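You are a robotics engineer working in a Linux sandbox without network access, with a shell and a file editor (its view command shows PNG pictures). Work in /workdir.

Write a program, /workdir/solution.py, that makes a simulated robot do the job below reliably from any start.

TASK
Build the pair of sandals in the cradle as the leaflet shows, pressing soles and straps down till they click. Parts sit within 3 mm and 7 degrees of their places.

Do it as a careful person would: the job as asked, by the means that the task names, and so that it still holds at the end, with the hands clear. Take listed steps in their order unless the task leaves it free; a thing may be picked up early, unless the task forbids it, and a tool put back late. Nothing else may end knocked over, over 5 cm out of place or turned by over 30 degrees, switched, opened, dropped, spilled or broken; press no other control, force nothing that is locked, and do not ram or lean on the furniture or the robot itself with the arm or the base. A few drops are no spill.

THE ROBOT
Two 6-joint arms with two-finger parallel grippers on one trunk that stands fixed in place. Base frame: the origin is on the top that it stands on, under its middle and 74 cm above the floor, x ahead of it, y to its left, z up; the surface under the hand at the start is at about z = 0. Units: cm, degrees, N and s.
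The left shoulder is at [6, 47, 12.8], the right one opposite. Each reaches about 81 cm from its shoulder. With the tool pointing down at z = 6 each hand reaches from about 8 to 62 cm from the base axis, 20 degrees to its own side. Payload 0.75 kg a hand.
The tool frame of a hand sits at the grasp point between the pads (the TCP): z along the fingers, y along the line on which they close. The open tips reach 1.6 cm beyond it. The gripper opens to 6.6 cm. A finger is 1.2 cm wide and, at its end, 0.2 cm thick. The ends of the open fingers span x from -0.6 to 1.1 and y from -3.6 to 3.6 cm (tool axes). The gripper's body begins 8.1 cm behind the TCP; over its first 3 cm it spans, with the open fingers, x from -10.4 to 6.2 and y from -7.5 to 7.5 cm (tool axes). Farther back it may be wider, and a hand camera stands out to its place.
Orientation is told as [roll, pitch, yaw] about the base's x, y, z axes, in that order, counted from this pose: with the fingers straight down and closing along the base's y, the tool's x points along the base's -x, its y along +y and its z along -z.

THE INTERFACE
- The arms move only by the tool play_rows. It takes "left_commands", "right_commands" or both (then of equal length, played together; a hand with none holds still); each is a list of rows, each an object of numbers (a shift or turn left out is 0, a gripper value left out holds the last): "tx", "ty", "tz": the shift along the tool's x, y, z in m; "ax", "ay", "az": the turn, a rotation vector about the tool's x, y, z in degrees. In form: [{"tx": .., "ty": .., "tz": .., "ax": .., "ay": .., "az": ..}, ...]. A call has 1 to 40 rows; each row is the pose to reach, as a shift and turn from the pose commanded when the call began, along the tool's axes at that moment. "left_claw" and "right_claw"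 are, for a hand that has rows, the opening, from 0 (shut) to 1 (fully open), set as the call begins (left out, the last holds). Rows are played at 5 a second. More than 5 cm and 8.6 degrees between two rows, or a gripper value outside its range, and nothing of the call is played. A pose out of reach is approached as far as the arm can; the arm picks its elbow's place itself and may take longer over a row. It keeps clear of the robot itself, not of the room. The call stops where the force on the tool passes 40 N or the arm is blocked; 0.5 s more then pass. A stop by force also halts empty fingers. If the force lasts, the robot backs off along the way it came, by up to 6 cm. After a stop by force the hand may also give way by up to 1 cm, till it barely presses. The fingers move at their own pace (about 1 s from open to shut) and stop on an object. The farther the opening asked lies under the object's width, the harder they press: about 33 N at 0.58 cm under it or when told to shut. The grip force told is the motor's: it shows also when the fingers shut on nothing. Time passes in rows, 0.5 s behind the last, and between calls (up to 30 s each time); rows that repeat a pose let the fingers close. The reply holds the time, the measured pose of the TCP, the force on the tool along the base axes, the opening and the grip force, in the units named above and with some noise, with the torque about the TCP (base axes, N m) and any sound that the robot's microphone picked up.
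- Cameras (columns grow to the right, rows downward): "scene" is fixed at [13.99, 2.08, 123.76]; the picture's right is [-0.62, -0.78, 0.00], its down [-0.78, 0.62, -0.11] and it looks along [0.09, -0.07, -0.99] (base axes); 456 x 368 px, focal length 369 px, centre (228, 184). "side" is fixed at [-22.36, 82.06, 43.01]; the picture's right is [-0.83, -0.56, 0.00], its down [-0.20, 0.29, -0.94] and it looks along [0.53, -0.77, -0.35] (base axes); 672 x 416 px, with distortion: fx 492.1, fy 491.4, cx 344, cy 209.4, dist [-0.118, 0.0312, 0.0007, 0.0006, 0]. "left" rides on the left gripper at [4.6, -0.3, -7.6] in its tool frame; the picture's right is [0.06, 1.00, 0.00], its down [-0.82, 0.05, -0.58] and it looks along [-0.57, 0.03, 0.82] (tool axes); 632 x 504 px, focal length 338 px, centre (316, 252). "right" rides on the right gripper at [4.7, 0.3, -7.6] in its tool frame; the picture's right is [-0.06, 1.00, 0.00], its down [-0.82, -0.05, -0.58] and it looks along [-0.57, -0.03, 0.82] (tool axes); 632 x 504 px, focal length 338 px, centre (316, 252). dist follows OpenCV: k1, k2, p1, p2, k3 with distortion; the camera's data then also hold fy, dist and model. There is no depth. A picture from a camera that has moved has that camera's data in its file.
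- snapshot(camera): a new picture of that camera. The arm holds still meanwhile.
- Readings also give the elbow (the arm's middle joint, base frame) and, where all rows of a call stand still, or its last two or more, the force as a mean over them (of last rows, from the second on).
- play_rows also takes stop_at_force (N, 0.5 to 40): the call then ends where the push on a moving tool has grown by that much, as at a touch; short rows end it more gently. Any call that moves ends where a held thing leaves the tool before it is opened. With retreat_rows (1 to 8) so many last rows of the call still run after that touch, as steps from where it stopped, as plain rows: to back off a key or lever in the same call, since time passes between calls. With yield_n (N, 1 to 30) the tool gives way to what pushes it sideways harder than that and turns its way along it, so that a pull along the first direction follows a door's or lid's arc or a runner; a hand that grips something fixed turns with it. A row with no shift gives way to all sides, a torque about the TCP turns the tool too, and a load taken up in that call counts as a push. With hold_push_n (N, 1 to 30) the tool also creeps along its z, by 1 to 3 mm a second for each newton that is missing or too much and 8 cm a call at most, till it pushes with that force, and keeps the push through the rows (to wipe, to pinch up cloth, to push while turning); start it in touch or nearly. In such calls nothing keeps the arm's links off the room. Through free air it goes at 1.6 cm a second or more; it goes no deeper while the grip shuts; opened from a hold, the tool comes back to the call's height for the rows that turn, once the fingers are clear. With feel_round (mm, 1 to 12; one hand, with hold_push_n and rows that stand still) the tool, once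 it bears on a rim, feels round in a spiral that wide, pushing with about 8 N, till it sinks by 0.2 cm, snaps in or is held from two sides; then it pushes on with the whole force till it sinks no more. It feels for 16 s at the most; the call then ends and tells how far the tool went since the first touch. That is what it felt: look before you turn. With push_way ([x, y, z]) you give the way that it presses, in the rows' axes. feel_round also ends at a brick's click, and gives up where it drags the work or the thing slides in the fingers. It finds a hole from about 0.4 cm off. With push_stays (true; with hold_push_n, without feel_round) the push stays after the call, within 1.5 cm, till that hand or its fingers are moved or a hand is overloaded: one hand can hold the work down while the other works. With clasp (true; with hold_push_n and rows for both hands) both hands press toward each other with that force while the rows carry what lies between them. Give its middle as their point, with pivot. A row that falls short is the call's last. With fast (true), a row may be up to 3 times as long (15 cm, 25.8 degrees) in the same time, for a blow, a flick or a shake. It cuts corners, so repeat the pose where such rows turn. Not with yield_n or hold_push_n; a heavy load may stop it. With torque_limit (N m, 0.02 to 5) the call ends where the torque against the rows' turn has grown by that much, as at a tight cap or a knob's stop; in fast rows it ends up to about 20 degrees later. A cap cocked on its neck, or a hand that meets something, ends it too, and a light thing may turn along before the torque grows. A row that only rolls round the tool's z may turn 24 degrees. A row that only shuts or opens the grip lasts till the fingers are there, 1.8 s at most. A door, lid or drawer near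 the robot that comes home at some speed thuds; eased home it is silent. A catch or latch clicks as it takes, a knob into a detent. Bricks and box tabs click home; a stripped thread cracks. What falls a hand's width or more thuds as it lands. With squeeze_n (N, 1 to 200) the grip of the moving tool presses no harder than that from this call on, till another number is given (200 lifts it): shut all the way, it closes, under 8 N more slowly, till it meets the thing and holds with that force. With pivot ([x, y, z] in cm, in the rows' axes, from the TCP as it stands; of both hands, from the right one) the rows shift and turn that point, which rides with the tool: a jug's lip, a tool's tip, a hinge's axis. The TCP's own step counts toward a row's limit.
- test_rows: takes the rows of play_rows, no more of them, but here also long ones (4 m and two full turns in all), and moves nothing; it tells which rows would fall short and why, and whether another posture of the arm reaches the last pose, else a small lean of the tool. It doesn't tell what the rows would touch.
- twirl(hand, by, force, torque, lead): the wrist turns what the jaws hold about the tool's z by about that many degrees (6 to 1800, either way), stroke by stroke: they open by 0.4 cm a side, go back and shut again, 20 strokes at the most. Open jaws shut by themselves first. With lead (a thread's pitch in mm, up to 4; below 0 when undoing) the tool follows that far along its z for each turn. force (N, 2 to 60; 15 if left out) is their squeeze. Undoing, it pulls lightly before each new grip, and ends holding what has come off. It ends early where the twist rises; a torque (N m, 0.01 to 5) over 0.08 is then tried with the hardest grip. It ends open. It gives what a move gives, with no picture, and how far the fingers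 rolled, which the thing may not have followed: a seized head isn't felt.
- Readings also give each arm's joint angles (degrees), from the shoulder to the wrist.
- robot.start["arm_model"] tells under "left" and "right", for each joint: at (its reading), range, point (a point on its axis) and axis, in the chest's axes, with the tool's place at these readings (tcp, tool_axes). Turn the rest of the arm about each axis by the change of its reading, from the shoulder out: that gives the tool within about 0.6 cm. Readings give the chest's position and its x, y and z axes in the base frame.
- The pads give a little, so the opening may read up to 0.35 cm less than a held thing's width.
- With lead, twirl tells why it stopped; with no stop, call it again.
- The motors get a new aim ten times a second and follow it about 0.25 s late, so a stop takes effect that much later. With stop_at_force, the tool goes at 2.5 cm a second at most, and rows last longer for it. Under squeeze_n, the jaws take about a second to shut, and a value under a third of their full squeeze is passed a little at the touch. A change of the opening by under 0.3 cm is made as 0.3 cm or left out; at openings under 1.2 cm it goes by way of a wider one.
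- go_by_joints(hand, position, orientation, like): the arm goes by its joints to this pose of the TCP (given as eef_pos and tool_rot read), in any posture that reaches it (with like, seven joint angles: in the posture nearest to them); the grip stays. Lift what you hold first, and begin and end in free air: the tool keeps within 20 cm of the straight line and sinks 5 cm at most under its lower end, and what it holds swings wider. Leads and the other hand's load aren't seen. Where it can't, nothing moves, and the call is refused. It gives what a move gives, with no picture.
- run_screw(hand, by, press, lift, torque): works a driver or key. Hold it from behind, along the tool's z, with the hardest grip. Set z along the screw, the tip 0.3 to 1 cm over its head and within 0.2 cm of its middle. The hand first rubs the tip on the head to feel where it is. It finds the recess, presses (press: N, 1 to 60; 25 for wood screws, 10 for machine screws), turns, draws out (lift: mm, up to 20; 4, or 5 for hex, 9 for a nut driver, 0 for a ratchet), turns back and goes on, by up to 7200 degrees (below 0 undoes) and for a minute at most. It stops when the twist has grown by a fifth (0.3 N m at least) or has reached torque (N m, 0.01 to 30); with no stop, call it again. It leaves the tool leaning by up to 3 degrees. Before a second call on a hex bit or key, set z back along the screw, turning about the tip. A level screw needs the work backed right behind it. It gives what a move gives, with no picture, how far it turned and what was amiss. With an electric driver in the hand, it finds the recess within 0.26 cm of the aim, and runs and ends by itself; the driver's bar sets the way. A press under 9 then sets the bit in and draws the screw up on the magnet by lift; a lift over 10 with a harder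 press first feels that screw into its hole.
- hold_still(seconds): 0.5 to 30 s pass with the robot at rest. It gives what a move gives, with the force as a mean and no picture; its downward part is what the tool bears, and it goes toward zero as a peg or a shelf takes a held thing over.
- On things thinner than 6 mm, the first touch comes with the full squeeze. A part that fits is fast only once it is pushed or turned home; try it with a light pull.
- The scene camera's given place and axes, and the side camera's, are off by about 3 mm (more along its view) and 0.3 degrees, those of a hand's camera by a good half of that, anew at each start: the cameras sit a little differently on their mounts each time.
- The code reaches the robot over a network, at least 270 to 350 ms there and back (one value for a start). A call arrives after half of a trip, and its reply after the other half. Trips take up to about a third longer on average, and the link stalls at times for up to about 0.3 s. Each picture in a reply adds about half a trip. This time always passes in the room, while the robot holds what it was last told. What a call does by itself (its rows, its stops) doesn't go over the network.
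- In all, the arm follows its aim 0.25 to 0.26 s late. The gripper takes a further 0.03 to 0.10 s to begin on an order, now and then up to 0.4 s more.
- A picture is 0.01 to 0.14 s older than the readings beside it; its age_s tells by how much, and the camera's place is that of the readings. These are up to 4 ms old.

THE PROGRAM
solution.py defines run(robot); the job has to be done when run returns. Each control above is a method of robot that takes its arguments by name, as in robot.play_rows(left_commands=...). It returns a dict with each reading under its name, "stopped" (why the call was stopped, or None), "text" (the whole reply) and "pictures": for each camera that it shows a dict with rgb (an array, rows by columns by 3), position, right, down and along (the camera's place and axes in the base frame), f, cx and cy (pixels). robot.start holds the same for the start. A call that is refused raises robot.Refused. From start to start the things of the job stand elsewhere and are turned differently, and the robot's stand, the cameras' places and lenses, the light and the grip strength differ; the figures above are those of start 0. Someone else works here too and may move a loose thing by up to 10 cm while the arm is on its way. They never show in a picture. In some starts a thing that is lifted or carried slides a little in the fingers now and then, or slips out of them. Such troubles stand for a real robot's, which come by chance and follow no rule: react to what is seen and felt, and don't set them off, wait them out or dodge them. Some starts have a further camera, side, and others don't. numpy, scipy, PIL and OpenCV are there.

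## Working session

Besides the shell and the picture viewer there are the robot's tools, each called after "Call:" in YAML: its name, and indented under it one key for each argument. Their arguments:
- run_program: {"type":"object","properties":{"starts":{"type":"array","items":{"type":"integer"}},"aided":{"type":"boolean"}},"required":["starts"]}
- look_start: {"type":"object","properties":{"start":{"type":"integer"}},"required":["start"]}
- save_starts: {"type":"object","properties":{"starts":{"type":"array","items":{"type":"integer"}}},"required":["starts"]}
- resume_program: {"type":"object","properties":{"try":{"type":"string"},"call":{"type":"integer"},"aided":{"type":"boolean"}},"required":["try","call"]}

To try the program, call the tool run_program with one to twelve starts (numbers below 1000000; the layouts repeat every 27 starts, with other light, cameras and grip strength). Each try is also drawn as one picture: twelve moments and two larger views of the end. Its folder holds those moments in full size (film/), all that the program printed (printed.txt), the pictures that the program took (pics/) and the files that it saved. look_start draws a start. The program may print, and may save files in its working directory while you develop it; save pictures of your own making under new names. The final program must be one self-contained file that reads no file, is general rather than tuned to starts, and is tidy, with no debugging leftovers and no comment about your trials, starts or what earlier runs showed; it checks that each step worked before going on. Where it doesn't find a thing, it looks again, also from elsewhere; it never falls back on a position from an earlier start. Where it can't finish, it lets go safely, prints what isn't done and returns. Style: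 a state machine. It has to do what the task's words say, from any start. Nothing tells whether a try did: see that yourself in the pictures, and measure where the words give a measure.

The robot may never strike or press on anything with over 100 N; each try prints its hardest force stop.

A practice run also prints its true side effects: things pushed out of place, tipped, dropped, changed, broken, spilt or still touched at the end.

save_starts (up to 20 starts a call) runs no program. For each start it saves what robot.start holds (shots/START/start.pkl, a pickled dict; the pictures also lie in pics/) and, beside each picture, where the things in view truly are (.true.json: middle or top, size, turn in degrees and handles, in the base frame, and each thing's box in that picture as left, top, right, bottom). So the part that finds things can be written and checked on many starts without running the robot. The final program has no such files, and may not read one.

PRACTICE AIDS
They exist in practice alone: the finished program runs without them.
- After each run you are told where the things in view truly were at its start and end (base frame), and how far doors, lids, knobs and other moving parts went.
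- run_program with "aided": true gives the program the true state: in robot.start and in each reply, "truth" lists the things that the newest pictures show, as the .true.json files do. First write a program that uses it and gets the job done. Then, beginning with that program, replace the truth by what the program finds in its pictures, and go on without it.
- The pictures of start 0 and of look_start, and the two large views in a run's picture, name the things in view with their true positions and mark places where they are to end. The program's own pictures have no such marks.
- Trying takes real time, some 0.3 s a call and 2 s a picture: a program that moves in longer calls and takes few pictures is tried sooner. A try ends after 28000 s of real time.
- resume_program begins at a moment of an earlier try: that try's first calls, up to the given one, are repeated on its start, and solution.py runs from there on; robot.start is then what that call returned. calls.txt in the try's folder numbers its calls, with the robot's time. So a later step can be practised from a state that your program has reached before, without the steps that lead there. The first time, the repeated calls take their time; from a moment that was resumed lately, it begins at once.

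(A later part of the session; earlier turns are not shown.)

```bash
cd /workdir; cat src/d_arm.py src/e_kinds.py
```

```text
from a_geometry import *
# ---------------------------------------------------------------------- arms

LOWEST = np.array([-165, -95, 12, -150, 14, -168])
HIGHEST = np.array([165, 66, 168, 150, 121, 168])
SAG = np.array([0, 0.095, 0.115, 0.25, 0, 0])
PLAY = np.array([0.25, 0.15, 0, 0.19, 0.13, 0.3])
PLAY_PER_LOAD = np.array([0, 0.045, 0.076, 0, 0, 0])


class Link:
    """The robot, with its last readings and what it has heard."""

    def __init__(self, robot):
        self.robot, self.readings, self.clicks = robot, robot.start, 0

    def call(self, control, **arguments):
        try:
            reply = getattr(self.robot, control)(**arguments)
        except self.robot.Refused as refusal:
            raise Trouble(f"{control} was refused: {refusal}") from None
        if control != "snapshot":
            self.readings = reply
        self.clicks += any(word in str(reply.get("heard")) for word in ("snap", "click"))
        return reply


class Stopped(Trouble):
    """The robot ended a move early."""


class Arm:
    """One arm. A posture is six joint angles as the motors read them."""

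    def __init__(self, link, hand):
        self.link, self.hand = link, hand
        self.side = 1 if hand == "left" else -1
        self.shoulder = np.array([6, 47 * self.side, 12.8])
        self.errors = np.zeros(14)
        self.command = None

    def reading(self, name):
        return self.link.readings[f"{self.hand}_{name}"]

    def links(self, posture):
        """The frames of the six joints and of the tool, along the last axis but two."""
        q = np.moveaxis(posture, -1, 0)
        steps = (shift(*self.shoulder) @ spin(Z, q[0]), spin(Y, q[1]), shift(6, 0, 30) @ spin(Y, q[2] - 90),
                 shift(30) @ spin(X, q[3]), spin(Y, q[4]), spin(X, q[5]), shift(19.97) @ spin(Y, 90))
        return np.stack(list(itertools.accumulate(steps, np.matmul)), -3)

    def nominal(self, posture):
        return self.links(posture)[..., 6, :, :]

    def load(self, posture):
        """Roughly the torque of the arm's weight on each joint."""
        frames = self.links(posture)
        at = frames[..., :6, :3, 3]
        axes = np.stack([frames[..., j, :3, k] for j, k in enumerate((Z, Y, Y, X, Y, X))], -2)
        weights = ((0.139, at[..., 2, :]), (0.072, at[..., 3, :]), (0.12, put(frames[..., 6, :, :], [-1, 0, -12])))
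        return sum(mass * np.cross(axes, point[..., None, :] - at)[..., Z] * (np.arange(6) < carriers)
                   for (mass, point), carriers in zip(weights, (2, 3, 6)))

    def bend(self, posture, errors):
        return errors[:6] + np.r_[0, errors[6], errors[7] - 0.065, 0, 0, 0] * self.load(posture)

    def tool(self, posture, errors=None):
        """Where the tool truly is at this posture."""
        errors = self.errors if errors is None else errors
        return self.nominal(posture + self.bend(posture, errors)) @ to_pose(errors[8:])

    def invert(self, pose):
        """The joint angles for a nominal pose; NaN where it is out of reach."""
        wrist = pose[..., :3, 3] - 19.97 * pose[..., :3, Z] - self.shoulder
        upper, reach = np.hypot(6, 30), norm(wrist, axis=-1)
        reach = np.where((reach > 5) & (reach < upper + 29.9), reach, np.nan)
        crook = np.degrees(np.arctan2(6, 30))
        base = np.degrees(np.arctan2(wrist[..., Y], wrist[..., X]))
        lift = np.degrees(np.arccos(wrist[..., Z] / reach) - np.arccos((36 + reach ** 2) / (2 * upper * reach))) - crook
        elbow = 180 + crook - np.degrees(np.arccos((1836 - reach ** 2) / (60 * upper)))
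        rest = spin(Y, 90 - lift - elbow) @ spin(Z, -base) @ pose @ spin(Y, -90)
        wrist = np.degrees([np.arctan2(rest[..., 1, 0], -rest[..., 2, 0]), np.arccos(np.clip(rest[..., 0, 0], -1, 1)),
                            np.arctan2(rest[..., 0, 1], rest[..., 0, 2])])
        return np.stack([base, lift, elbow, *wrist], -1)

    def solve(self, pose):
        """The posture that truly puts the tool at this pose."""
        posture = self.invert(pose @ inv(to_pose(self.errors[8:])))
        return posture - self.bend(posture, self.errors)

    def told_pose(self):
        roll, pitch, yaw = self.reading("tool_rot")
        return shift(*self.reading("eef_pos")) @ spin(Z, yaw) @ spin(Y, pitch) @ spin(X, roll) @ DOWN

    @property
    def posture(self):
        """The joint readings, sharpened by the finer reading of the tool's pose."""
        q = np.delete(self.reading("joint angles"), 2) * [-self.side, 1, 1, -self.side, 1, -self.side]
        poses = self.nominal(q + np.r_[np.zeros((1, 6)), 0.1 * np.eye(6)])
        weight = np.array([3, 3, 3, 1, 1, 1])
        back = inv(poses[0])
        slopes = np.array([to_step(back @ pose) * weight / 0.1 for pose in poses[1:]])
        return q + np.linalg.solve(slopes @ slopes.T + np.eye(6), slopes @ (to_step(back @ self.told_pose()) * weight))

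    @property
    def pose(self):
        return self.tool(self.posture)

    def lead(self, posture, way):
        """What to command so that soft, sticking joints that move this way arrive at the posture."""
        load = self.load(posture)
        return posture + SAG * load + way * (PLAY + PLAY_PER_LOAD * np.abs(load))

    def anchor(self):
        """Makes the commanded pose known. The hand must be in free air."""
        self.command = self.lead(self.posture, 0)
        pose = self.nominal(self.command)
        angles = Rotation.from_matrix((pose @ DOWN)[:3, :3]).as_euler("xyz", degrees=True)
        self.link.call("go_by_joints", hand=self.hand, position=pose[:3, 3].tolist(), orientation=angles.tolist(),
                       like=list(self.reading("joint angles")))

    def play(self, commands, opening=None, **options):
        """Plays commanded postures as rows."""
        rows = [self.command]
        for command in commands:
            poses = self.nominal(np.linspace(rows[-1], command, 7))
            distance, angle = 6 * np.max([apart(*pair) for pair in zip(poses, poses[1:])], 0)
            count = int(max(distance / 4, angle / 6.5, np.abs(command - rows[-1]).max() / 7)) + 1
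            rows += list(np.linspace(rows[-1], command, count + 1)[1:])
        if opening is not None:
            options[f"{self.hand}_claw"] = float(np.clip(opening / 6.6, 0, 1))
        for first in range(1, len(rows), 18):
            batch = np.array(rows[first:first + 18])
            steps = [to_step(pose) / [100, 100, 100, 1, 1, 1] for pose in inv(self.nominal(self.command)) @ self.nominal(batch)]
            options[f"{self.hand}_commands"] = [dict(zip(("tx", "ty", "tz", "ax", "ay", "az"), step.tolist())) for step in steps]
            stopped = self.link.call("play_rows", **options)["stopped"]
            self.command = self.posture if stopped else batch[-1]
            if stopped:
                raise Stopped(stopped)

    def follow(self, postures, opening=None):
        if np.isnan(postures).any():
            raise Trouble("a pose is out of reach")
        last, commands = self.posture, []
        way = np.sign(self.command - self.lead(last, 0))
        for posture in postures:
            way = np.where(np.abs(posture - last) > 0.02, np.sign(posture - last), way)
            commands.append(self.lead(posture, way))
            last = posture
        self.play(commands, opening)

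    def straight(self, start, goal, pace):
        step = to_step(inv(start) @ goal)
        count = int(max(norm(step[:3]) / pace, norm(step[3:]) / 6)) + 1
        return self.solve(np.array([start @ to_pose(step * (k + 1) / count) for k in range(count)]))

    def line(self, goal, pace=1.5, opening=None):
        self.follow(self.straight(self.pose, goal, pace), opening)

    def sink(self, depth, pace=0.3):
        """Lowers the command straight down, leaving each joint's lead as it is."""
        pose, count = self.pose, int(abs(depth) / pace) + 1
        postures = self.solve(raised(pose, -np.linspace(0, depth, count + 1)))
        if np.isnan(postures).any():
            raise Trouble("a pose is out of reach")
        self.play(self.command + postures[1:] - postures[0])

    def close_in(self, goal, point, tolerance):
        """Brings a point of the tool to where it is at goal, from above and with no joint turning back on the way."""
        end = self.solve(goal)
        step = self.solve(raised(goal, 0.5)) - end
        backward = np.array([put(self.tool(end + nudge), point)[X] for nudge in np.eye(6)]) < put(goal, point)[X]
        way = np.where(np.abs(step) > 0.06, np.sign(step), np.where(backward, 1, -1))
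        step = way * np.maximum(np.abs(step), 0.3)
        for _ in range(5):
            self.follow([end + k * step for k in (4, 3, 2)])
            for k in (1, 0):
                move = -way * np.maximum(-way * (end + k * step - self.posture), 0)
                self.play([self.command + move / 2, self.command + move])
            miss = put(self.pose, point) - put(goal, point)
            if norm(miss[:2] / tolerance) < 1:
                break
        return miss

    def relax(self):
        """Stops pushing."""
        self.play([self.lead(self.posture, 0)] * 2)

    def grip(self, opening, force=200):
        self.play([self.command] * 7, opening, squeeze_n=force)
        return self.reading("opening")
from c_vision import *
# ------------------------------------------------------------------ the parts


@dataclass
class Pinch:
    """Where the pads can meet a part: the middle between them, with y along the line on which they close."""
    frame: np.ndarray
    width: float
    slants: range  # of the tool about that line, from the frame's -z
    cost: float = 0
    final: bool = False  # whether the part can be built in from this hold
    tips: float = None  # the height of the fingertips above the part's foot, where that is to be kept
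    skews: tuple = (0,)  # of the tool against that line; the part turns by as much when the pads close


@dataclass
class Grasp:
    """A pose of the tool in a part's axes, with the opening that it comes with. The fields may be arrays of many."""
    pose: np.ndarray
    width: float
    opening: float
    cost: float
    final: bool
    skew: float

    def __getitem__(self, which):
        return Grasp(*(np.asarray(values)[which] for values in vars(self).values()))

    @property
    def release(self):
        return np.minimum(self.opening, self.width + 1.2)

    @property
    def closed(self):
        """The grasp once the part has settled between the pads."""
        return replace(self, pose=self.pose @ shift(*PAD) @ spin(X, -self.skew) @ shift(*-PAD), skew=0 * self.skew)


def grasps_for(shape, pinches):
    hulls, rows = [ConvexHull(piece).equations for piece in FINGER], []
    for pinch in pinches:
        for slant, roll, skew in itertools.product(pinch.slants, (0, 180), pinch.skews):
            pose = pinch.frame @ spin(Y, -slant) @ DOWN @ spin(Z, roll) @ spin(X, skew) @ shift(*-PAD)
            if pinch.tips:
                pose = raised(pose, pinch.tips - put(pose, FINGERTIP)[:, Z].min())
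            points = put(inv(pose), shape.cloud[::len(shape.cloud) // 700 + 1])
            points[:, Y] = np.abs(points[:, Y])
            inside = [((points - [0, pinch.width / 2 + 0.25 + abs(skew) / 50, 0]) @ hull[:, :3].T + hull[:, 3]).max(1) < 0 for hull in hulls]
            if not np.any(inside) and points[:, Z].min() > -5.2:
                rows += [(pose, pinch.width, min(pinch.width + room, 6.6), pinch.cost + cost + abs(skew) / 10, pinch.final, skew)
                         for room, cost in ((1.8, 0), (0.8, 1.2))]
    return Grasp(*map(np.array, zip(*rows)))


@dataclass(eq=False)
class Kind:
    name: str
    shapes: dict  # by side: 1 is left, -1 right
    pinches: list  # on the left one
    rests: list  # the turns in which it can lie
    turns: np.ndarray  # the turns that leave it the same
    place: tuple  # where it belongs on the left sandal
    entry: float  # how far above its place it first touches
    squeeze: float
    presses: list  # the points on which to press it till it clicks
    soft: bool = False

    @property
    def paint(self):
        return self.shapes[1].paint

    @property
    def handed(self):
        return self.shapes[1] is not self.shapes[-1]

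    @cache
    def grasps(self, side):
        mirror = np.diag([1, side if self.handed else 1, 1, 1])
        return grasps_for(self.shapes[side], [replace(pinch, frame=mirror @ pinch.frame @ mirror) for pinch in self.pinches])

    def offset(self, side):
        """Where it belongs in the axes of its sandal."""
        return shift(*np.multiply(self.place, [1, side, 1]))


SAME = np.eye(4)[None]
ALL_ROUND = range(-180, 180, 15)
SOLE_TOP = OUTSOLE + MIDSOLE


def sole(name, make, waists, tips, height, entry, squeeze, top=None, soft=True):
    pinches = [Pinch(shift(x, y), width, slants, 0.8 * (k > 0) + cost + 10 * more, True, tips + more)
               for k, (x, y, width) in enumerate(waists) for more in (0, 0.2)
               for slants, cost in (([0], 0), ([-14, 14], 0.15), ([-28, 28], 0.6))]
    return Kind(name, {side: make(side) for side in (1, -1)}, pinches, [np.eye(4)], SAME, (0, 0, height), entry, squeeze,
                [(x, 0.1, top) for x in (0.7, 3.7, -2.4) if top], soft)


def cushion():
    pinches = [Pinch(np.eye(4), 2.33, [slant], slant / 50, True, 1.0) for slant in (0, 15, 30, 48)]
    pinches.append(Pinch(shift(z=0.78) @ spin(X, 90), 1.57, [0], 2))
    turns = spin(Z, np.arange(0, 360, 24))
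    return Kind("heel cushion", dict.fromkeys((1, -1), make_cushion()), pinches, [np.eye(4), spin(Y, 90)],
                np.r_[turns, turns @ shift(z=1.57) @ DOWN], (*POCKET, SOLE_TOP - 0.87), 0.87, 15, [])


def strap(name, shape, pinches, rests, turns, presses):
    place = (*SLOTS[name][:2], SOLE_TOP - 0.96)
    return Kind(name, dict.fromkeys((1, -1), shape), pinches, rests, turns, place, 0.96 + FOOTBED, 20, presses)


def arched(name, paint, height):
    line, normals = arch(name, 9)
    width = 2 * line[:, 0].max() + 0.26
    pinches = [Pinch(shift(x, 0, height), width, slants, cost + more, True) for x, cost in ((-0.1, 0), (-0.36, 0.6))
               for slants, more in (([0, 12, 24, 42, 48, 54], 0), ([35, 61], 0.3), ([68], 1))]
    pinches += [Pinch(shift(x, 0, z), width, range(75, 151, 15), 0.5 - x) for x in (-0.1, -0.36) for z in (1.2, 2.2)]
    pinches += [Pinch(shift(-0.2, *point) @ spin(X, np.degrees(np.arctan2(normal[1], normal[0]))), 0.28, range(45, 136, 15), 1)
                for point, normal in zip(line[::2], normals[::2])]
    pinches.append(Pinch(shift(z=line[4, 1] - 0.2) @ spin(Z, 90), 1.55, range(-45, 46, 15), 1.5))
    return strap(name, make_arch(name, paint), pinches, [spin(Y, 90), np.eye(4)], spin(Z, [0, 180]),
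                 [(0, 0, line[4, 1] + 0.14)])


def heel_strap():
    pinches = [Pinch(shift(z=4.2), 4.31, [slant], abs(slant + 8) / 40, True) for slant in range(-32, 25, 8)]
    pinches += [Pinch(shift(z=z), 4.31, ALL_ROUND, 0.5) for z in (1.2, 4.4)]
    for y, z in grid([-2.024, 2.024], [1.5, 4.5]):
        pinches += [Pinch(shift(0, y, z), 0.27, ALL_ROUND, 1.5, skews=(0, -12, 12, -24, 24) if z > 4 else (0,)),
                    Pinch(shift(0, y, z) @ spin(Z, 90), 1.34, ALL_ROUND, 1.5)]
    pinches.append(Pinch(shift(LOOP[-1][X], 0, 4.5) @ spin(Z, 90), 0.26, ALL_ROUND, 1.5))
    rests = [spin(Y, -44.5), spin(X, 180), spin(X, 90), spin(X, -90), spin(Y, 90)]
    return strap("heel strap", make_heel_strap(), pinches, rests, SAME, [(0, y, 5.15) for y in (-2.024, 2.024)])


WAISTS = [(-2.37, 0.19, 4.98), (-4.1, 0.13, 5.0), (-0.9, 0.24, 5.16)]
NOTCHES = [(-2.37, 0.19, 4.88), (-0.68, 0.215, 3.61), (-3.95, 0.14, 3.55)]
# In the order of the leaflet.
KINDS = [sole("outsole", make_outsole, WAISTS, 0.18, 0, 0.5, 12),
         sole("cork midsole", make_midsole, WAISTS, 0.35, OUTSOLE, 0.75, 25, MIDSOLE, soft=False),
         cushion(),
         sole("footbed", make_footbed, NOTCHES, 0.15, SOLE_TOP, 0.7, 13, FOOTBED),
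         arched("toe strap", YELLOW, 2.65), arched("middle strap", ORANGE, 2.9), arched("ankle strap", RED, 3.35), heel_strap()]


@dataclass(eq=False)
class Thing:
    shape: Shape
    pose: np.ndarray
    kind: Kind = None
    side: int = 0
    fits: dict = None  # by side: the pose, and how many edge points show and fit
    weight: float = 0  # how much speaks for it
    moves: int = 0  # how often it was laid aside

    @property
    def cloud(self):
        return put(self.pose, self.shape.cloud)

    @property
    def middle(self):
        return put(self.pose, self.shape.middle)

    def take_side(self, side):
        self.side, self.shape, self.pose = side, self.kind.shapes[side], self.fits[side][0]
```

```bash
cd /workdir; cat src/e_room.py src/f_sight.py
```

```text
from e_kinds import *
from d_arm import *
# ----------------------------------------------------------------- obstacles

CELL = 0.25
MAP_X, MAP_Y = np.arange(-45, 95, CELL), np.arange(-90, 90, CELL)
MARGINS = ((0, -0.3), (0.25, 0.1), (0.9, 0.7), (1.8, 1.6))  # sideways and upward
BRUSHING = 7
PARK = np.array([0, -35, 110, 0, 105, 0.0])
POISE, HOVER = 1.7, 3.9
NOTHING = np.zeros((0, 3))
UPPER_ARM, FOREARM = grid([-3.5], [-4, 4], [22, 33.5]), grid([-4, 5, 14, 23, 32], [-4, 4], [-3.5, 3.5])
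# Changes of shoulder and elbow that lift the hand or draw it in, for the way round an obstacle.
DETOURS = [np.array([0, lift, bend, 0, 0, 0]) for lift, bend in
           ((0, 0), (-4, 0), (-8, 2), (-12, 14), (-15, 2), (4, -14), (-26, 30), (-26, 10), (12, -30), (-42, 44), (-42, 15))]


def room_heights(cradle, leaflet):
    """The heights of the walls, the leaflet, the next table and the robot's stand, cell by cell."""
    cells = level(grid(MAP_X, MAP_Y), 0)
    x, y = cells[:, X], cells[:, Y]
    on_bench, on_leaflet = put(inv(cradle.pose), cells), put(inv(leaflet.pose), cells)
    to_arm = np.hypot(x - 6, np.abs(y) - 47)
    heights = np.max([100 * ((on_bench[:, X] > BENCH_TO[X]) | (on_bench[:, Y] < BENCH_FROM[Y])),
                      3 * (on_bench[:, Y] > BENCH_TO[Y] + 2), 30 * (on_bench[:, Y] > BENCH_TO[Y] + 12),
                      np.interp(on_leaflet[:, X], *EASEL.T) * (np.abs(on_leaflet[:, Y]) < 21),
                      16 * (np.hypot(x, y) < 5.5), 100 * ((x < 3.5) & (np.abs(y) < 3.5)),
                      5 * (to_arm < 11), 17 * (to_arm < 8), 12 * ((x < 6) & (np.abs(np.abs(y) - 47) < 8))], 0)
    return heights.reshape(len(MAP_X), len(MAP_Y)).astype("f4")


def strain(postures):
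    """0 in the middle of the joints' ranges, about 1 near their ends."""
    beyond = np.maximum([-120, -60, 45, -70, 40, -150] - postures, postures - [120, 45, 145, 70, 108, 150])
    return ((beyond.clip(0) / [30, 20, 22, 40, 13, 18]) ** 2).sum(-1)


def stand_off(tool, distance=5):
    return raised(tool, POISE) @ shift(z=-distance)


def cells_of(points):
    rows = np.rint((points[..., X] - MAP_X[0]) / CELL).astype(int).clip(0, len(MAP_X) - 1)
    return rows, np.rint((points[..., Y] - MAP_Y[0]) / CELL).astype(int).clip(0, len(MAP_Y) - 1)


def height_map(points, empty=0, extreme=np.fmax):
    heights = np.full((len(MAP_X), len(MAP_Y)), empty, "f4")
    extreme.at(heights, cells_of(points), points[:, Z].astype("f4"))
    return heights


def widen(heights, sideways, upward):
    size = 2 * round(sideways / CELL) + 1
    wide = cv2.dilate(heights, cv2.getStructuringElement(cv2.MORPH_ELLIPSE if size < 20 else cv2.MORPH_RECT, (size, size)))
    return wide + upward * (wide > 0)


class Obstacles:
    """What one arm has to keep clear of while the other is parked."""

    def __init__(self, arm, room, things, floor=0.0, doubt=0.0):
        heights = np.maximum(room, height_map(np.concatenate([NOTHING, *(thing.cloud for thing in things)]), empty=floor))
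        heights[np.ix_(MAP_X < 35, np.abs(MAP_Y + 47 * arm.side) < 10)] = 100
        self.arm, self.maps = arm, [widen(widen(heights, doubt, doubt), *margin) for margin in MARGINS]

    def touches(self, points):
        cells = cells_of(points)
        return [(points[..., Z] < heights[cells]).any(-1) for heights in self.maps]

    def crowding(self, postures, opening, cargo=NOTHING):
        """For each posture: 0 where the arm has room, more where it is tight, infinite where it would hit or can't go."""
        cost = np.full(len(postures), np.inf)
        k = np.flatnonzero(((postures > LOWEST) & (postures < HIGHEST)).all(-1))
        links, tools = self.arm.links(postures[k]), self.arm.tool(postures[k])
        tips = put(tools, fingers(FINGER_SKIN, np.broadcast_to(opening, len(postures))[k]))
        tips = np.concatenate([tips, put(tools, cargo)], 1)
        bulk = np.concatenate([put(tools, BODY_SKIN), put(links[:, 1], UPPER_ARM), put(links[:, 2], FOREARM)], 1)
        (hit, brushed, near, close), (_, _, bumped, grazed) = self.touches(tips), self.touches(bulk)
        hit |= bumped | (bulk[..., Z] < 1).any(-1)
        for link, axis, radius in ((1, Z, 6), (2, X, 3.5)):
            local = put(inv(links[:, link]) @ tools, BODY_SKIN[BODY_SKIN[:, Z] > -14])
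            local[..., axis] -= local[..., axis].clip(0, 30)
            hit |= ((local ** 2).sum(-1) < radius ** 2).any(-1)
        cost[k] = np.where(hit, np.inf, BRUSHING * brushed + near + 0.3 * close + grazed)
        return cost

    def effort(self, tools, opening):
        """How hard it is to come down to these tool poses, if need be without a look from farther back."""
        shape, tools = tools.shape[:-2], tools.reshape(-1, 4, 4)
        postures = self.arm.solve(np.array([tools, raised(tools, HOVER), stand_off(tools)]))
        cost = np.where(((postures > LOWEST) & (postures < HIGHEST))[:2].all((0, 2)), strain(postures[:2]).max(0), np.inf)
        opening = np.broadcast_to(opening, shape).ravel()
        for posture, most in ((postures[0], np.inf), (postures[2], 0.7)):
            k = np.flatnonzero(np.isfinite(cost))
            cost[k] += np.minimum(self.crowding(posture[k], opening[k]), most)
        return cost.reshape(shape)

    def vantage(self, tool, opening):
        """The posture for a look at what lies between the fingers in this pose."""
        postures = self.arm.solve(np.array([stand_off(tool), stand_off(tool, 2.5), raised(tool, HOVER)]))
        return postures[np.argmin(self.crowding(postures, opening) + strain(np.nan_to_num(postures)) / 2 + [0, 1, 2])]

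    def route(self, start, goal, opening, cargo=NOTHING):
        """Postures that lead from start to goal, as low and as directly as there is room for."""
        pairs = sorted(np.ndindex(len(DETOURS), len(DETOURS)), key=lambda pair: sum(pair) + max(pair))
        ways = [[start + DETOURS[i], goal + DETOURS[j]] for i, j in pairs]
        dice = np.random.default_rng(0)
        for _ in range(400):
            first, middle, last = dice.choice(DETOURS[1:], 3)
            between = start + (goal - start) * dice.random(6) + middle + dice.normal(0, [15, 6, 10, 10, 10, 20])
            ways.append([start + first, between, goal + last])
        best, chosen = np.inf, None
        for rank, way in enumerate(ways):
            if best <= 0.05 * rank or rank > len(pairs) and best < 40:
                break
            stops = [start, *np.clip(way, LOWEST + 1, HIGHEST - 1), goal]
            path = np.concatenate([np.linspace(a, b, int(np.abs((b - a) * [1, 1, 0.8, 0.4, 0.4, 0.25]).max() / 1.2) + 2)[1:]
                                   for a, b in zip(stops, stops[1:])])
            costs = self.crowding(path, opening, cargo)
            at_start, at_goal = ((np.cumsum(some < BRUSHING) == 0) & (np.arange(len(path)) < 4) for some in (costs, costs[::-1]))
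            cost = np.where(at_start | at_goal[::-1], 3, np.where(costs < BRUSHING, costs, np.inf)).sum() + 0.05 * rank
            if cost < best:
                best, chosen = cost, np.array(stops[1:])
        if chosen is None:
            raise Trouble(f"the {self.arm.hand} arm finds no free way")
        return chosen
from e_room import *
# ------------------------------------------------------------------ the bench


def find_fixtures(view):
    """The cradle, the two racks and the leaflet in the overview."""
    view.find_paints(bench_tint([view]))
    yaws = spin(Z, np.arange(-30, 31, 1.5))

    def find(shape, paints, against, spot, reach, least):
        scores = (np.isin(view.paints, paints) - np.where(view.paints == BENCH, 1, against * ~np.isin(view.paints, paints)))
        _, fit, pose = view.search(scores.astype("f4"), shape, yaws, np.array(spot, float), reach, 0.4)[0]
        if fit < least:
            raise Trouble("the cradle, a rack or the leaflet doesn't show")
        return Thing(shape, pose)

    cradle = find(CRADLE, [GREY, WHITE], 0, [32, 0, 0], 22, 0.5)
    racks = [find(RACKS[side], [CORK], 0, put(cradle.pose, [15, 28 * side, 0]), 10, 0.2) for side in (1, -1)]
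    leaflet = find(LEAFLET, [WHITE], 0.3, put(cradle.pose, [28, 0, 0]), 18, 0.3)
    return [cradle, *racks, find(LEAFLET, [WHITE], 0.3, leaflet.pose[:3, 3], 3, 0.3)]


def aimed(lens, target, distance, heading, slant, roll):
    """Tool poses whose camera looks at the target; slant counts from straight down."""
    camera = shift(*target) @ spin(Z, heading) @ spin(Y, -slant) @ spin(Z, roll + 90) @ DOWN @ shift(z=-distance)
    return camera @ inv(lens)


def spread(postures, count):
    """So many of the postures, as unlike one another as can be."""
    scaled = postures / [10, 20, 30, 30, 25, 50]
    chosen = [norm(scaled - np.median(scaled, 0), axis=1).argmin()]
    while len(chosen) < count:
        chosen.append(norm(scaled[:, None] - scaled[chosen], axis=2).min(1).argmax())
    return postures[chosen]


def tour(start, postures):
    left = list(postures)
    while left:
        start = left.pop(np.argmin([np.abs((posture - start) * [2, 1, 1, 0.6, 0.6, 0.5]).max() for posture in left]))
        yield start


class Hand(Arm):
    """An arm with its camera."""

    def __init__(self, link, hand):
        super().__init__(link, hand)
        self.told = self.lens = self.tint = self.sample = None

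    def mount(self, picture):
        """Finds out how the camera sits, from a picture of the open fingers. Tells how well they fit."""
        self.sample = View(picture)
        self.told = inv(self.nominal(self.posture)) @ self.sample.camera
        self.lens, fit = fit_lens(self.sample, self.told, self.reading("opening"))
        self.mask(self.sample)
        return fit

    def mask(self, view):
        for piece in FINGER:
            for finger in np.split(put(inv(self.lens), fingers(piece, self.reading("opening"))), 2):
                if finger[:, Z].min() > 0.5:
                    view.block(finger)

    def look(self):
        view = View(self.link.call("snapshot", camera=self.hand)["pictures"][self.hand])
        view.arm, view.posture = self, self.invert(view.camera @ inv(self.told))
        if np.isnan(view.posture).any():
            view.posture = self.posture
        view.camera = self.tool(view.posture) @ self.lens
        self.mask(view)
        return view

    def close_views(self, thing, count, obstacles):
        """Postures, as unlike as can be, from which the camera looks at a thing."""
        ways = grid([22, 32], np.arange(-180, 180, 30), [0, 18, 36], np.arange(-90, 91, 45))
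        postures = self.solve(aimed(self.lens, thing.pose[:3, 3], *ways.T))
        postures = postures[(postures[:, 4] > 35) & (np.abs(postures[:, [3, 5]]) < [80, 140]).all(1)]
        postures = postures[obstacles.crowding(postures, 6.6) == 0]
        return spread(postures, count) if len(postures) else []

    def wide_views(self, spots, obstacles, leaflet, height):
        """Postures from which the camera sees each spot twice, as far as it can."""
        out, heading, slant, roll = grid(np.arange(14, 55, 8), np.arange(-110, 111, 12), [0, 20], [-40, 0, 40]).T
        postures = self.solve(shift(*self.shoulder[:2], height) @ spin(Z, heading) @ shift(out) @ spin(Y, slant) @ spin(Z, roll) @ DOWN)
        postures = postures[obstacles.crowding(postures, 6.6) == 0]
        cameras, back = self.tool(postures) @ self.lens, inv(leaflet.pose)
        ahead = put(inv(cameras), spots)
        pixels = self.sample.pixels(ahead)
        seen = self.sample.shows(pixels) & (np.abs(pixels - self.sample.centre) < [270, 215]).all(-1) & (norm(ahead, axis=-1) < 48)
        for camera, shown in zip(cameras, seen):
            shown[shown] = ~LEAFLET.hides(put(back, camera[:3, 3]), put(back, spots[shown]))
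        chosen, times = [], np.zeros(len(spots), int)
        while True:
            gains = seen @ np.array([1, 0.4, 0])[times.clip(0, 2)]
            for k in chosen:
                gains[norm(cameras[:, :3, 3] - cameras[k, :3, 3], axis=1) < 7] = 0
            if gains.max(initial=0) < 3:
                return postures[chosen]
            chosen.append(gains.argmax())
            times += seen[chosen[-1]]


def landmarks(view, scene):
    """Which shape of the scene shows most, some points of it, their pixels and how far these can be trusted."""
    turn = inv(view.swivel(scene))

    def moved(step):
        return [[(shape, inv(to_pose(step)) @ turn @ pose) for shape, pose in scene]]

    step, counts = align([view], moved, [2, 2, 2, 4, 4, 4], (14, 10, 7, 4, 2))
    outlines = [view.outline(shape, pose, []) for shape, pose in moved(step)[0]]
    k = np.argmax([len(outline[0]) for outline in outlines])
    return k, outlines[k][0][::20], outlines[k][1][::20], 0.1 * (counts[0, 1] / (counts[0, 0] + 1)) ** 4


def calibrate(arms, close, wide, fixtures):
    """Fits the errors of the arms and the places of the fixtures to close and wide views. Tells if that worked."""
    starts = [thing.pose for thing in fixtures]
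    slack = np.r_[np.tile([2] * 6 + [0.04, 0.07] + [0.15] * 3 + [0.3] * 3, 2), np.tile([1, 1, 1.5], len(fixtures))]

    def scenes(numbers, views=close):
        poses = [start @ flat(*step) for start, step in zip(starts, numbers[28:].reshape(-1, 3))]
        errors = dict(zip(arms, numbers[:28].reshape(2, 14)))
        backs = [inv(view.arm.tool(view.posture, errors[view.arm]) @ view.arm.lens) for view in views]
        return [[(thing.shape, back @ pose) for thing, pose in zip(fixtures, poses)] for back in backs]

    def misses(numbers):
        errors = [view.pixels(put(scene[k][1], points)) - pixels
                  for view, scene, (k, points, pixels, _) in zip(close, scenes(numbers), marks)]
        return np.concatenate(errors).ravel(), np.repeat([mark[3] for mark in marks], [error.size for error in errors])

    guess = np.zeros(len(slack))
    for _ in range(3):
        marks = [landmarks(view, scene) for view, scene in zip(close, scenes(guess))]
        for scale in (60, 20, 6):
            guess = settle(misses, guess, slack, scale, 2)
        guess, counts = align(close, scenes, slack, (6, 3), guess)
        if np.percentile(counts[:, 1] / (counts[:, 0] + 1), 15) > 0.6:
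            break
    else:
        return False
    guess, _ = align(close + wide, lambda numbers: scenes(numbers, close + wide), slack, (5, 2), guess)
    for arm, errors in zip(arms, guess[:28].reshape(2, 14)):
        arm.errors = errors
    for thing, step in zip(fixtures, guess[28:].reshape(-1, 3)):
        thing.pose = thing.pose @ flat(*step)
    for view in close + wide:
        view.camera = view.arm.tool(view.posture) @ view.arm.lens
    return True
```

```bash
cd /workdir; cat src/g_bench.py
```

```text
from f_sight import *
# ------------------------------------------------------- what is on the bench


def share(votes):
    return votes[0] / (votes.sum() + 1e-6)


def well_fitted(counts, least=0.5):
    return counts[1] > least * (counts[0] + 10)


def evidence(view, paint, known):
    """For each pixel: 1 where the paint shows and no known thing accounts for it, -1 where its background shows."""
    table = np.zeros(UNSEEN + 1, "f4")
    table[[CORK, BROWN]] = -0.25 if paint in STRAP_PAINTS else -1
    table[[BENCH, WHITE]], table[GREY], table[paint] = -1, -0.5 * (paint != WHITE), 1
    scores = table[view.paints]
    for thing in known:
        if thing.shape.paint == paint:
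            scores[view.silhouette(thing.shape, thing.pose, 2) & (scores > 0)] = 0
    return scores


class Witnesses:
    """The views that best show one spot, asked about a thing of one paint."""

    def __init__(self, views, spot, paint, known, count=6):
        def worth(view):
            near = view.shows(view.project(spot + grid([-2, 0, 2], [-2, 0, 2], [0.5]))).mean()
            return near * (put(inv(view.camera), spot)[Z] > 3) / norm(view.camera[:3, 3] - spot)

        self.views = sorted((view for view in views if worth(view) > 0.006), key=worth, reverse=True)[:count]
        self.scores = [evidence(view, paint, known) for view in self.views]
        self.distances = [cv2.distanceTransform((view.paints != paint).astype(np.uint8), cv2.DIST_L2, 5) for view in self.views]

    def votes(self, shape, pose):
        """How many square centimetres of the silhouettes speak for the shape being there, and how many against."""
        votes = np.zeros(2)
        for view, scores in zip(self.views, self.scores):
            inside = cv2.erode(view.silhouette(shape, pose).astype(np.uint8), np.ones((2, 2), np.uint8))
            seen = scores[inside > 0] * (put(inv(view.camera) @ pose, shape.middle)[Z] / view.focal) ** 2
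            votes += seen.clip(0).sum(), -seen.clip(None, 0).sum()
        return votes

    def contain(self, shape, pose):
        """Moves the shape till it lies within its paint in all the views."""
        points = shape.edges[::len(shape.edges) // 130 + 1]
        points = points[:, 0] - 0.05 * (points[:, 2] + points[:, 3])
        backs = [inv(view.camera) for view in self.views]

        def misses(step):
            placed, errors, weights = nudged(pose, step, shape.middle), [], []
            for view, back, scores, distances in zip(self.views, backs, self.scores, self.distances):
                seen = put(back @ placed, points)
                pixels = view.pixels(seen).astype("f4")[None]
                errors.append(cv2.remap(distances, pixels, None, cv2.INTER_LINEAR)[0] * seen[:, Z] / view.focal)
                weights.append(cv2.remap(scores, pixels, None, cv2.INTER_NEAREST)[0] != 0)
            return np.concatenate(errors), 60.0 * np.concatenate(weights)

        step, lean = np.zeros(6), 15 if shape.paint in STRAP_PAINTS else 0.5
        for scale in (4, 1.5, 0.6, 0.3):
            step = settle(misses, step, np.array([2, 2, 1 if len(self.views) > 1 else 0.1, lean, lean, 25]), scale, 2)
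        return nudged(pose, step, shape.middle)


def trace(views, shape, pose, others, slack=(0.4, 0.4, 0.3, 4, 4, 6), reaches=(5, 3, 2, 2)):
    """Lays the edges of a shape on those in the views. Returns its pose and how many edge points show and fit."""
    backs = [inv(view.camera) for view in views]

    def scenes(step):
        placed = nudged(pose, step, shape.middle)
        return [[(shape, back @ placed), *((other.shape, back @ other.pose) for other in others)] for back in backs]

    step, counts = align(views, scenes, slack, reaches, fitted=1)
    return nudged(pose, step, shape.middle), counts.sum(0)


def trace_lying(views, shape, pose, others):
    """Like trace, but a sole or a cushion is taken to lean only if that fits clearly better."""
    if shape.paint in STRAP_PAINTS:
        return trace(views, shape, pose, others)
    steady = trace(views, shape, pose, others, (0.4, 0.4, 0.3, 0.05, 0.05, 6))
    leaning = trace(views, shape, steady[0], others, (0.4, 0.4, 0.5, 8, 8, 6), (8, 6, 4, 2, 2))
    return leaning if leaning[1][1] > steady[1][1] + 0.12 * steady[1][0] else steady


class Bench:
    """Where the fixtures, the loose parts and the parts that are built in are."""

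    def __init__(self, fixtures):
        self.cradle, *self.racks, self.leaflet = fixtures
        self.loose, self.built = [], []
        self.room = room_heights(self.cradle, self.leaflet)
        self.sandals = {side: self.cradle.pose @ seat(side) for side in (1, -1)}

    @property
    def things(self):
        return [self.cradle, *self.racks, *self.built, *self.loose]

    def goal(self, kind, side):
        return self.sandals[side] @ kind.offset(side)

    def spots(self, around=None, radius=np.inf):
        """Points of the bench on which a part could lie."""
        spots = put(self.cradle.pose, level(grid(*(np.arange(low + 1, high, 3.0) for low, high in zip(BENCH_FROM, BENCH_TO))), 0))
        spots = spots[(widen(self.room, 1, 0)[cells_of(spots)] == 0) & (spots[:, X] > -4)]
        return spots if around is None else spots[norm(spots[:, None, :2] - np.array(around)[:, :2], axis=2).min(1) < radius]

    def side_for(self, part):
        """The sandal that a loose part is best built into."""
        done = [other.side for other in self.of(part.kind, self.built)]
        twins = [other for other in self.of(part.kind, self.loose) if other is not part]
        if part.kind.handed or done:
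            return -done[0] if done else part.side
        return 1 if part.middle[Y] > (twins[0] if twins else self.cradle).middle[Y] else -1

    def obstacles(self, arm, *without, floor=0):
        return Obstacles(arm, self.room, [thing for thing in self.things if thing not in without], floor)

    def over(self, thing, depth):
        """The loose parts that lie over a thing, or no more than this depth below its top."""
        top = height_map(thing.cloud, np.nan)
        return [part for part in self.loose if part is not thing and norm(part.middle - thing.middle) < 18
                and (height_map(part.cloud, np.nan, np.fmin) > top - depth).sum() > 2]

    def near(self, spot, reach, but=None):
        return [thing for thing in self.things if thing is not but
                and norm(put(thing.pose, thing.shape.cloud[::9]) - spot, axis=1).min() < reach]

    def loose_near(self, pose):
        return [part for part in self.loose if norm(part.middle - pose[:3, 3]) < 20]

    def holds(self, points, margin=0.0):
        local = put(inv(self.cradle.pose), points)[..., :2]
        return ((local > BENCH_FROM - margin) & (local < BENCH_TO + margin)).all(-1)

    def read(self, view):
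        """Labels the view's paints, leaving out what is not on the bench."""
        view.find_paints(view.arm.tint)
        rows, columns = view.paints.shape
        coarse = grid(np.arange(0.5, rows, 2), np.arange(0.5, columns, 2))[:, ::-1]
        beyond = ~self.holds(view.spot(coarse, 0), -0.4).reshape((rows + 1) // 2, -1).repeat(2, 0).repeat(2, 1)
        view.paints[beyond[:rows, :columns] | view.blocked | view.silhouette(LEAFLET, self.leaflet.pose, 4)] = UNSEEN

    def blobs(self, views, paint, least):
        """The patches of a paint, the largest first, each with its view, its pixels and its area."""
        found = []
        for view in views:
            mask = cv2.morphologyEx((view.paints == paint).astype(np.uint8), cv2.MORPH_OPEN, np.ones((2, 2), np.uint8))
            for thing in self.things:
                if thing.shape.paint == paint or paint == WHITE and thing is self.cradle:
                    mask[view.silhouette(thing.shape, thing.pose, 4)] = 0
            count, labels, stats, centres = cv2.connectedComponentsWithStats(mask)
            for k in np.flatnonzero(stats[1:, cv2.CC_STAT_AREA] > 60) + 1:
                depth = put(inv(view.camera), view.spot(centres[k], 0.8))[Z]
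                area = stats[k, cv2.CC_STAT_AREA] * (depth / view.focal) ** 2
                if area > least and norm(view.spot(centres[k], 0.8) - view.camera[:3, 3]) < 58:
                    found.append((area / depth, view, np.argwhere(labels == k)[:, ::-1]))
        return [item[1:] for item in sorted(found, key=lambda item: -item[0])]

    def guesses(self, view, pixels, kinds, tilts):
        """The kinds and poses that could make a patch, the most likely first."""
        under = [put(thing.pose, thing.shape.corners)[:, Z].max() for thing in (self.cradle, *self.built)
                 if thing.shape.paint in (GREY, WHITE, CORK, BROWN)
                 and view.silhouette(thing.shape, thing.pose)[tuple(pixels.T[::-1])].mean() > 0.3]
        spot = view.spot(pixels.mean(0), max(under, default=0) + 0.8) - [0, 0, 0.8]
        scores, found = evidence(view, kinds[0].paint, self.things), []
        for kind in kinds:
            shape, (cell, pace) = kind.shapes[1], (0.3, 6) if kind.handed else (0.16, 12)
            for rest in resting(shape, *[tilt @ turn for turn in kind.rests for tilt in tilts]):
                matches = view.search(scores, shape, spin(Z, np.arange(0, 360, pace)) @ rest, spot,
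                                      0.5 * np.ptp(shape.corners, axis=0).max(), cell)
                other = next(match for match in matches if apart(match[2], matches[0][2])[1] > 80)
                found += [(match[0], kind, match[2]) for match in (matches[0], other)]
        found.sort(key=lambda item: -item[0])
        return [(kind, pose) for strength, kind, pose in found[:8] if strength > 0.55 * found[0][0]]

    def identify(self, views, view, pixels, kinds):
        """The part that makes a patch, if any does."""
        spot = view.spot(pixels.mean(0), 0.8)
        witnesses, others = Witnesses(views, spot, kinds[0].paint, self.things), self.near(spot, 14)
        best = np.array([0, 1.0]), None
        for tilts in (SAME, np.r_[spin(X, [-35, 35]), spin(Y, [-35, 35])])[:1 if kinds[0].handed else 2]:
            for kind, pose in self.guesses(view, pixels, kinds, tilts) if witnesses.views else []:
                part = Thing(kind.shapes[1], witnesses.contain(kind.shapes[1], pose), kind)
                best = max(best, (witnesses.votes(part.shape, part.pose), part), key=lambda item: item[0] @ [1, -2])
            if share(best[0]) > 0.88 or share(best[0]) < 0.4:
                break
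        votes, part = best
        if share(votes) < 0.75 or view.silhouette(part.shape, part.pose, 3)[tuple(pixels.T[::-1])].mean() < 0.3:
            return None
        part.fits = {side: trace_lying(witnesses.views, shape, part.pose, others)
                     for side, shape in part.kind.shapes.items() if part.kind.handed or side > 0}
        part.take_side(max(part.fits, key=lambda side: part.fits[side][1][1]))
        part.weight = votes @ [1, -2]
        return part if part.fits[part.side][1] @ [-0.5, 1] > 0 else None

    def take_stock(self, views):
        """Brings the list of loose parts up to date with what these views show."""
        for view in views:
            self.read(view)
        unseen = []
        for part in list(self.loose):
            votes = Witnesses(views, part.middle, part.kind.paint, []).votes(part.shape, part.pose)
            if votes.sum() < 2:
                unseen.append(part)
            elif share(votes) < 0.6:
                self.loose.remove(part)
        for paint in dict.fromkeys(kind.paint for kind in KINDS):
            kinds, new = [kind for kind in KINDS if kind.paint == paint and len(self.of(kind, self.built)) < 2], []
            patience = 6
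            for view, pixels in self.blobs(views, paint, 14 if kinds[0].handed else 1.2) if kinds else []:
                known = any(view.silhouette(part.shape, part.pose, 4)[tuple(pixels.T[::-1])].mean() > 0.6 for part in new)
                if patience and not known:
                    part = self.identify(views, view, pixels, kinds)
                    patience -= not part
                    if part:
                        new.append(part)
                        self.loose.append(part)
            for kind in kinds:
                self.weed(kind, self.of(kind, new), self.of(kind, unseen))

    def weed(self, kind, new, unseen):
        """Keeps no more than a pair of a kind, and of soles a left and a right one."""
        while len(self.of(kind, self.things)) > 2:
            moved = [part for part in unseen if min(norm(part.middle - other.middle) for other in new) < 14]
            extra = moved[0] if moved else min(self.of(kind, self.loose), key=lambda part: part.weight)
            self.loose.remove(extra)
            new, unseen = [part for part in new if part is not extra], [part for part in unseen if part is not extra]
        pair = self.of(kind, self.things)
        if kind.handed and new and len(pair) == 2 and pair[0].side == pair[1].side:
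            unsure = min(new, key=lambda part: abs(part.fits[1][1][1] - part.fits[-1][1][1]))
            unsure.take_side(-unsure.side)

    @staticmethod
    def of(kind, things):
        return [thing for thing in things if thing.kind is kind]

    def confirm(self, part, views):
        """Brings a loose part's pose up to date from close views. Tells if it is still about where it was."""
        for view in views:
            self.read(view)
        others = self.near(part.middle, 14, part)
        witnesses = Witnesses(views, part.middle, part.kind.paint, others)
        for attempt in range(2 if witnesses.views else 0):
            start = witnesses.contain(part.shape, part.pose) if attempt else part.pose
            lean = 4 if part.kind.paint in STRAP_PAINTS else 0.7
            pose, counts = trace(views, part.shape, start, others, (0.4, 0.4, 0.1, lean, lean, 6), (12, 8, 5, 3, 2))
            if well_fitted(counts) and share(witnesses.votes(part.shape, pose)) > 0.85:
                part.pose = pose
                return True
        return False

    def register(self, view, hiding):
        """Fits the cradle and the sandals to a view. Returns the motion from where they are to where this arm finds them."""
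        back, pivot = inv(view.camera), view.camera[:3, 3] + 14 * view.camera[:3, Z]
        fixed = [self.cradle, *(rack for rack in self.racks if norm(rack.middle - pivot) < 30)]

        def unpack(numbers):
            moves = {side: sandal @ flat(*step) @ inv(sandal) for (side, sandal), step in zip(self.sandals.items(), numbers[6:].reshape(2, 3))}
            return nudged(np.eye(4), numbers[:6], pivot), moves

        def scenes(numbers):
            error, moves = unpack(numbers)
            return [[*((thing.shape, back @ error @ thing.pose) for thing in fixed),
                     *((part.shape, back @ error @ moves[part.side] @ part.pose) for part in self.built),
                     *((thing.shape, back @ thing.pose) for thing in hiding)]]

        slack = [0.15, 0.15, 0.1, 0.25, 0.25, 0.25] + [0.05, 0.05, 0.3] * 2
        numbers, counts = align([view], scenes, slack, (9, 5, 3, 2), fitted=len(fixed) + len(self.built))
        if not well_fitted(counts[0], 0.45):
            raise Trouble("the cradle doesn't look as it should")
        error, moves = unpack(numbers)
        for part in self.built:
            part.pose = moves[part.side] @ part.pose
        self.sandals = {side: moves[side] @ sandal for side, sandal in self.sandals.items()}
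        return error

    def in_place(self, part, side, slack=0.0):
        """Whether a part is where it belongs, or only waits to be pressed home."""
        corners = put(inv(self.goal(part.kind, side) @ part.kind.turns) @ part.pose, part.shape.corners)
        offsets = np.abs(corners - part.shape.corners - [0, 0, 0.12]) - slack
        round_part = len(part.kind.turns) > 2
        return (offsets < [0.3 + 0.25 * round_part, 0.3 + 0.25 * round_part, 0.33]).all((1, 2)).any()


def fit_held(view, part, hold, width, others=()):
    """The pose in the tool's axes of the part between the fingers; None if it isn't there."""
    back, shape = inv(view.arm.lens), part.shape
    tool = view.camera @ back
    squash = min((view.arm.reading("opening") + 0.15) / width, 1) if part.kind.soft else 1
    view.find_paints(view.arm.tint)
    scores = evidence(view, part.kind.paint, []) * ~view.blocked

    def moved(start, numbers):
        return nudged(start, numbers[:6], put(inv(start), PAD))

    def squashed(pose, more=0):
        return pose @ np.diag([1, squash + more, 1, 1])

    def cover(pose):
        return scores[view.silhouette(shape, tool @ squashed(pose))]

    def slid():
        steps = grid(np.linspace(-1.6, 1.6, 5), [0], [-0.5, 0.3, 1.1], [0], np.arange(-48, 49, 8), [0])
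        poses = [moved(hold, step) for step in steps]
        return sorted(poses, key=lambda pose: -cover(pose).sum())[:3]

    def fit(start):
        def scenes(numbers):
            return [[(shape, back @ squashed(moved(start, numbers), numbers[6])),
                     *((other.shape, inv(view.camera) @ other.pose) for other in others)]]

        slack = [0.4, 0.08, 0.3, 2, 8, 2, 0.05 if part.kind.soft else 1e-4]
        numbers, counts = align([view], scenes, slack, (16, 10, 6, 3, 2), fitted=1)
        pose = moved(start, numbers)
        return counts[0, 1] / (counts[0, 0] + 10) * (cover(pose).sum() > 0.6 * np.abs(cover(pose)).sum()), pose

    quality, pose = fit(hold)
    if quality < 0.65:
        quality, pose = max([(quality, pose), *map(fit, slid())], key=lambda found: found[0])
    return pose if quality > 0.45 else None
```

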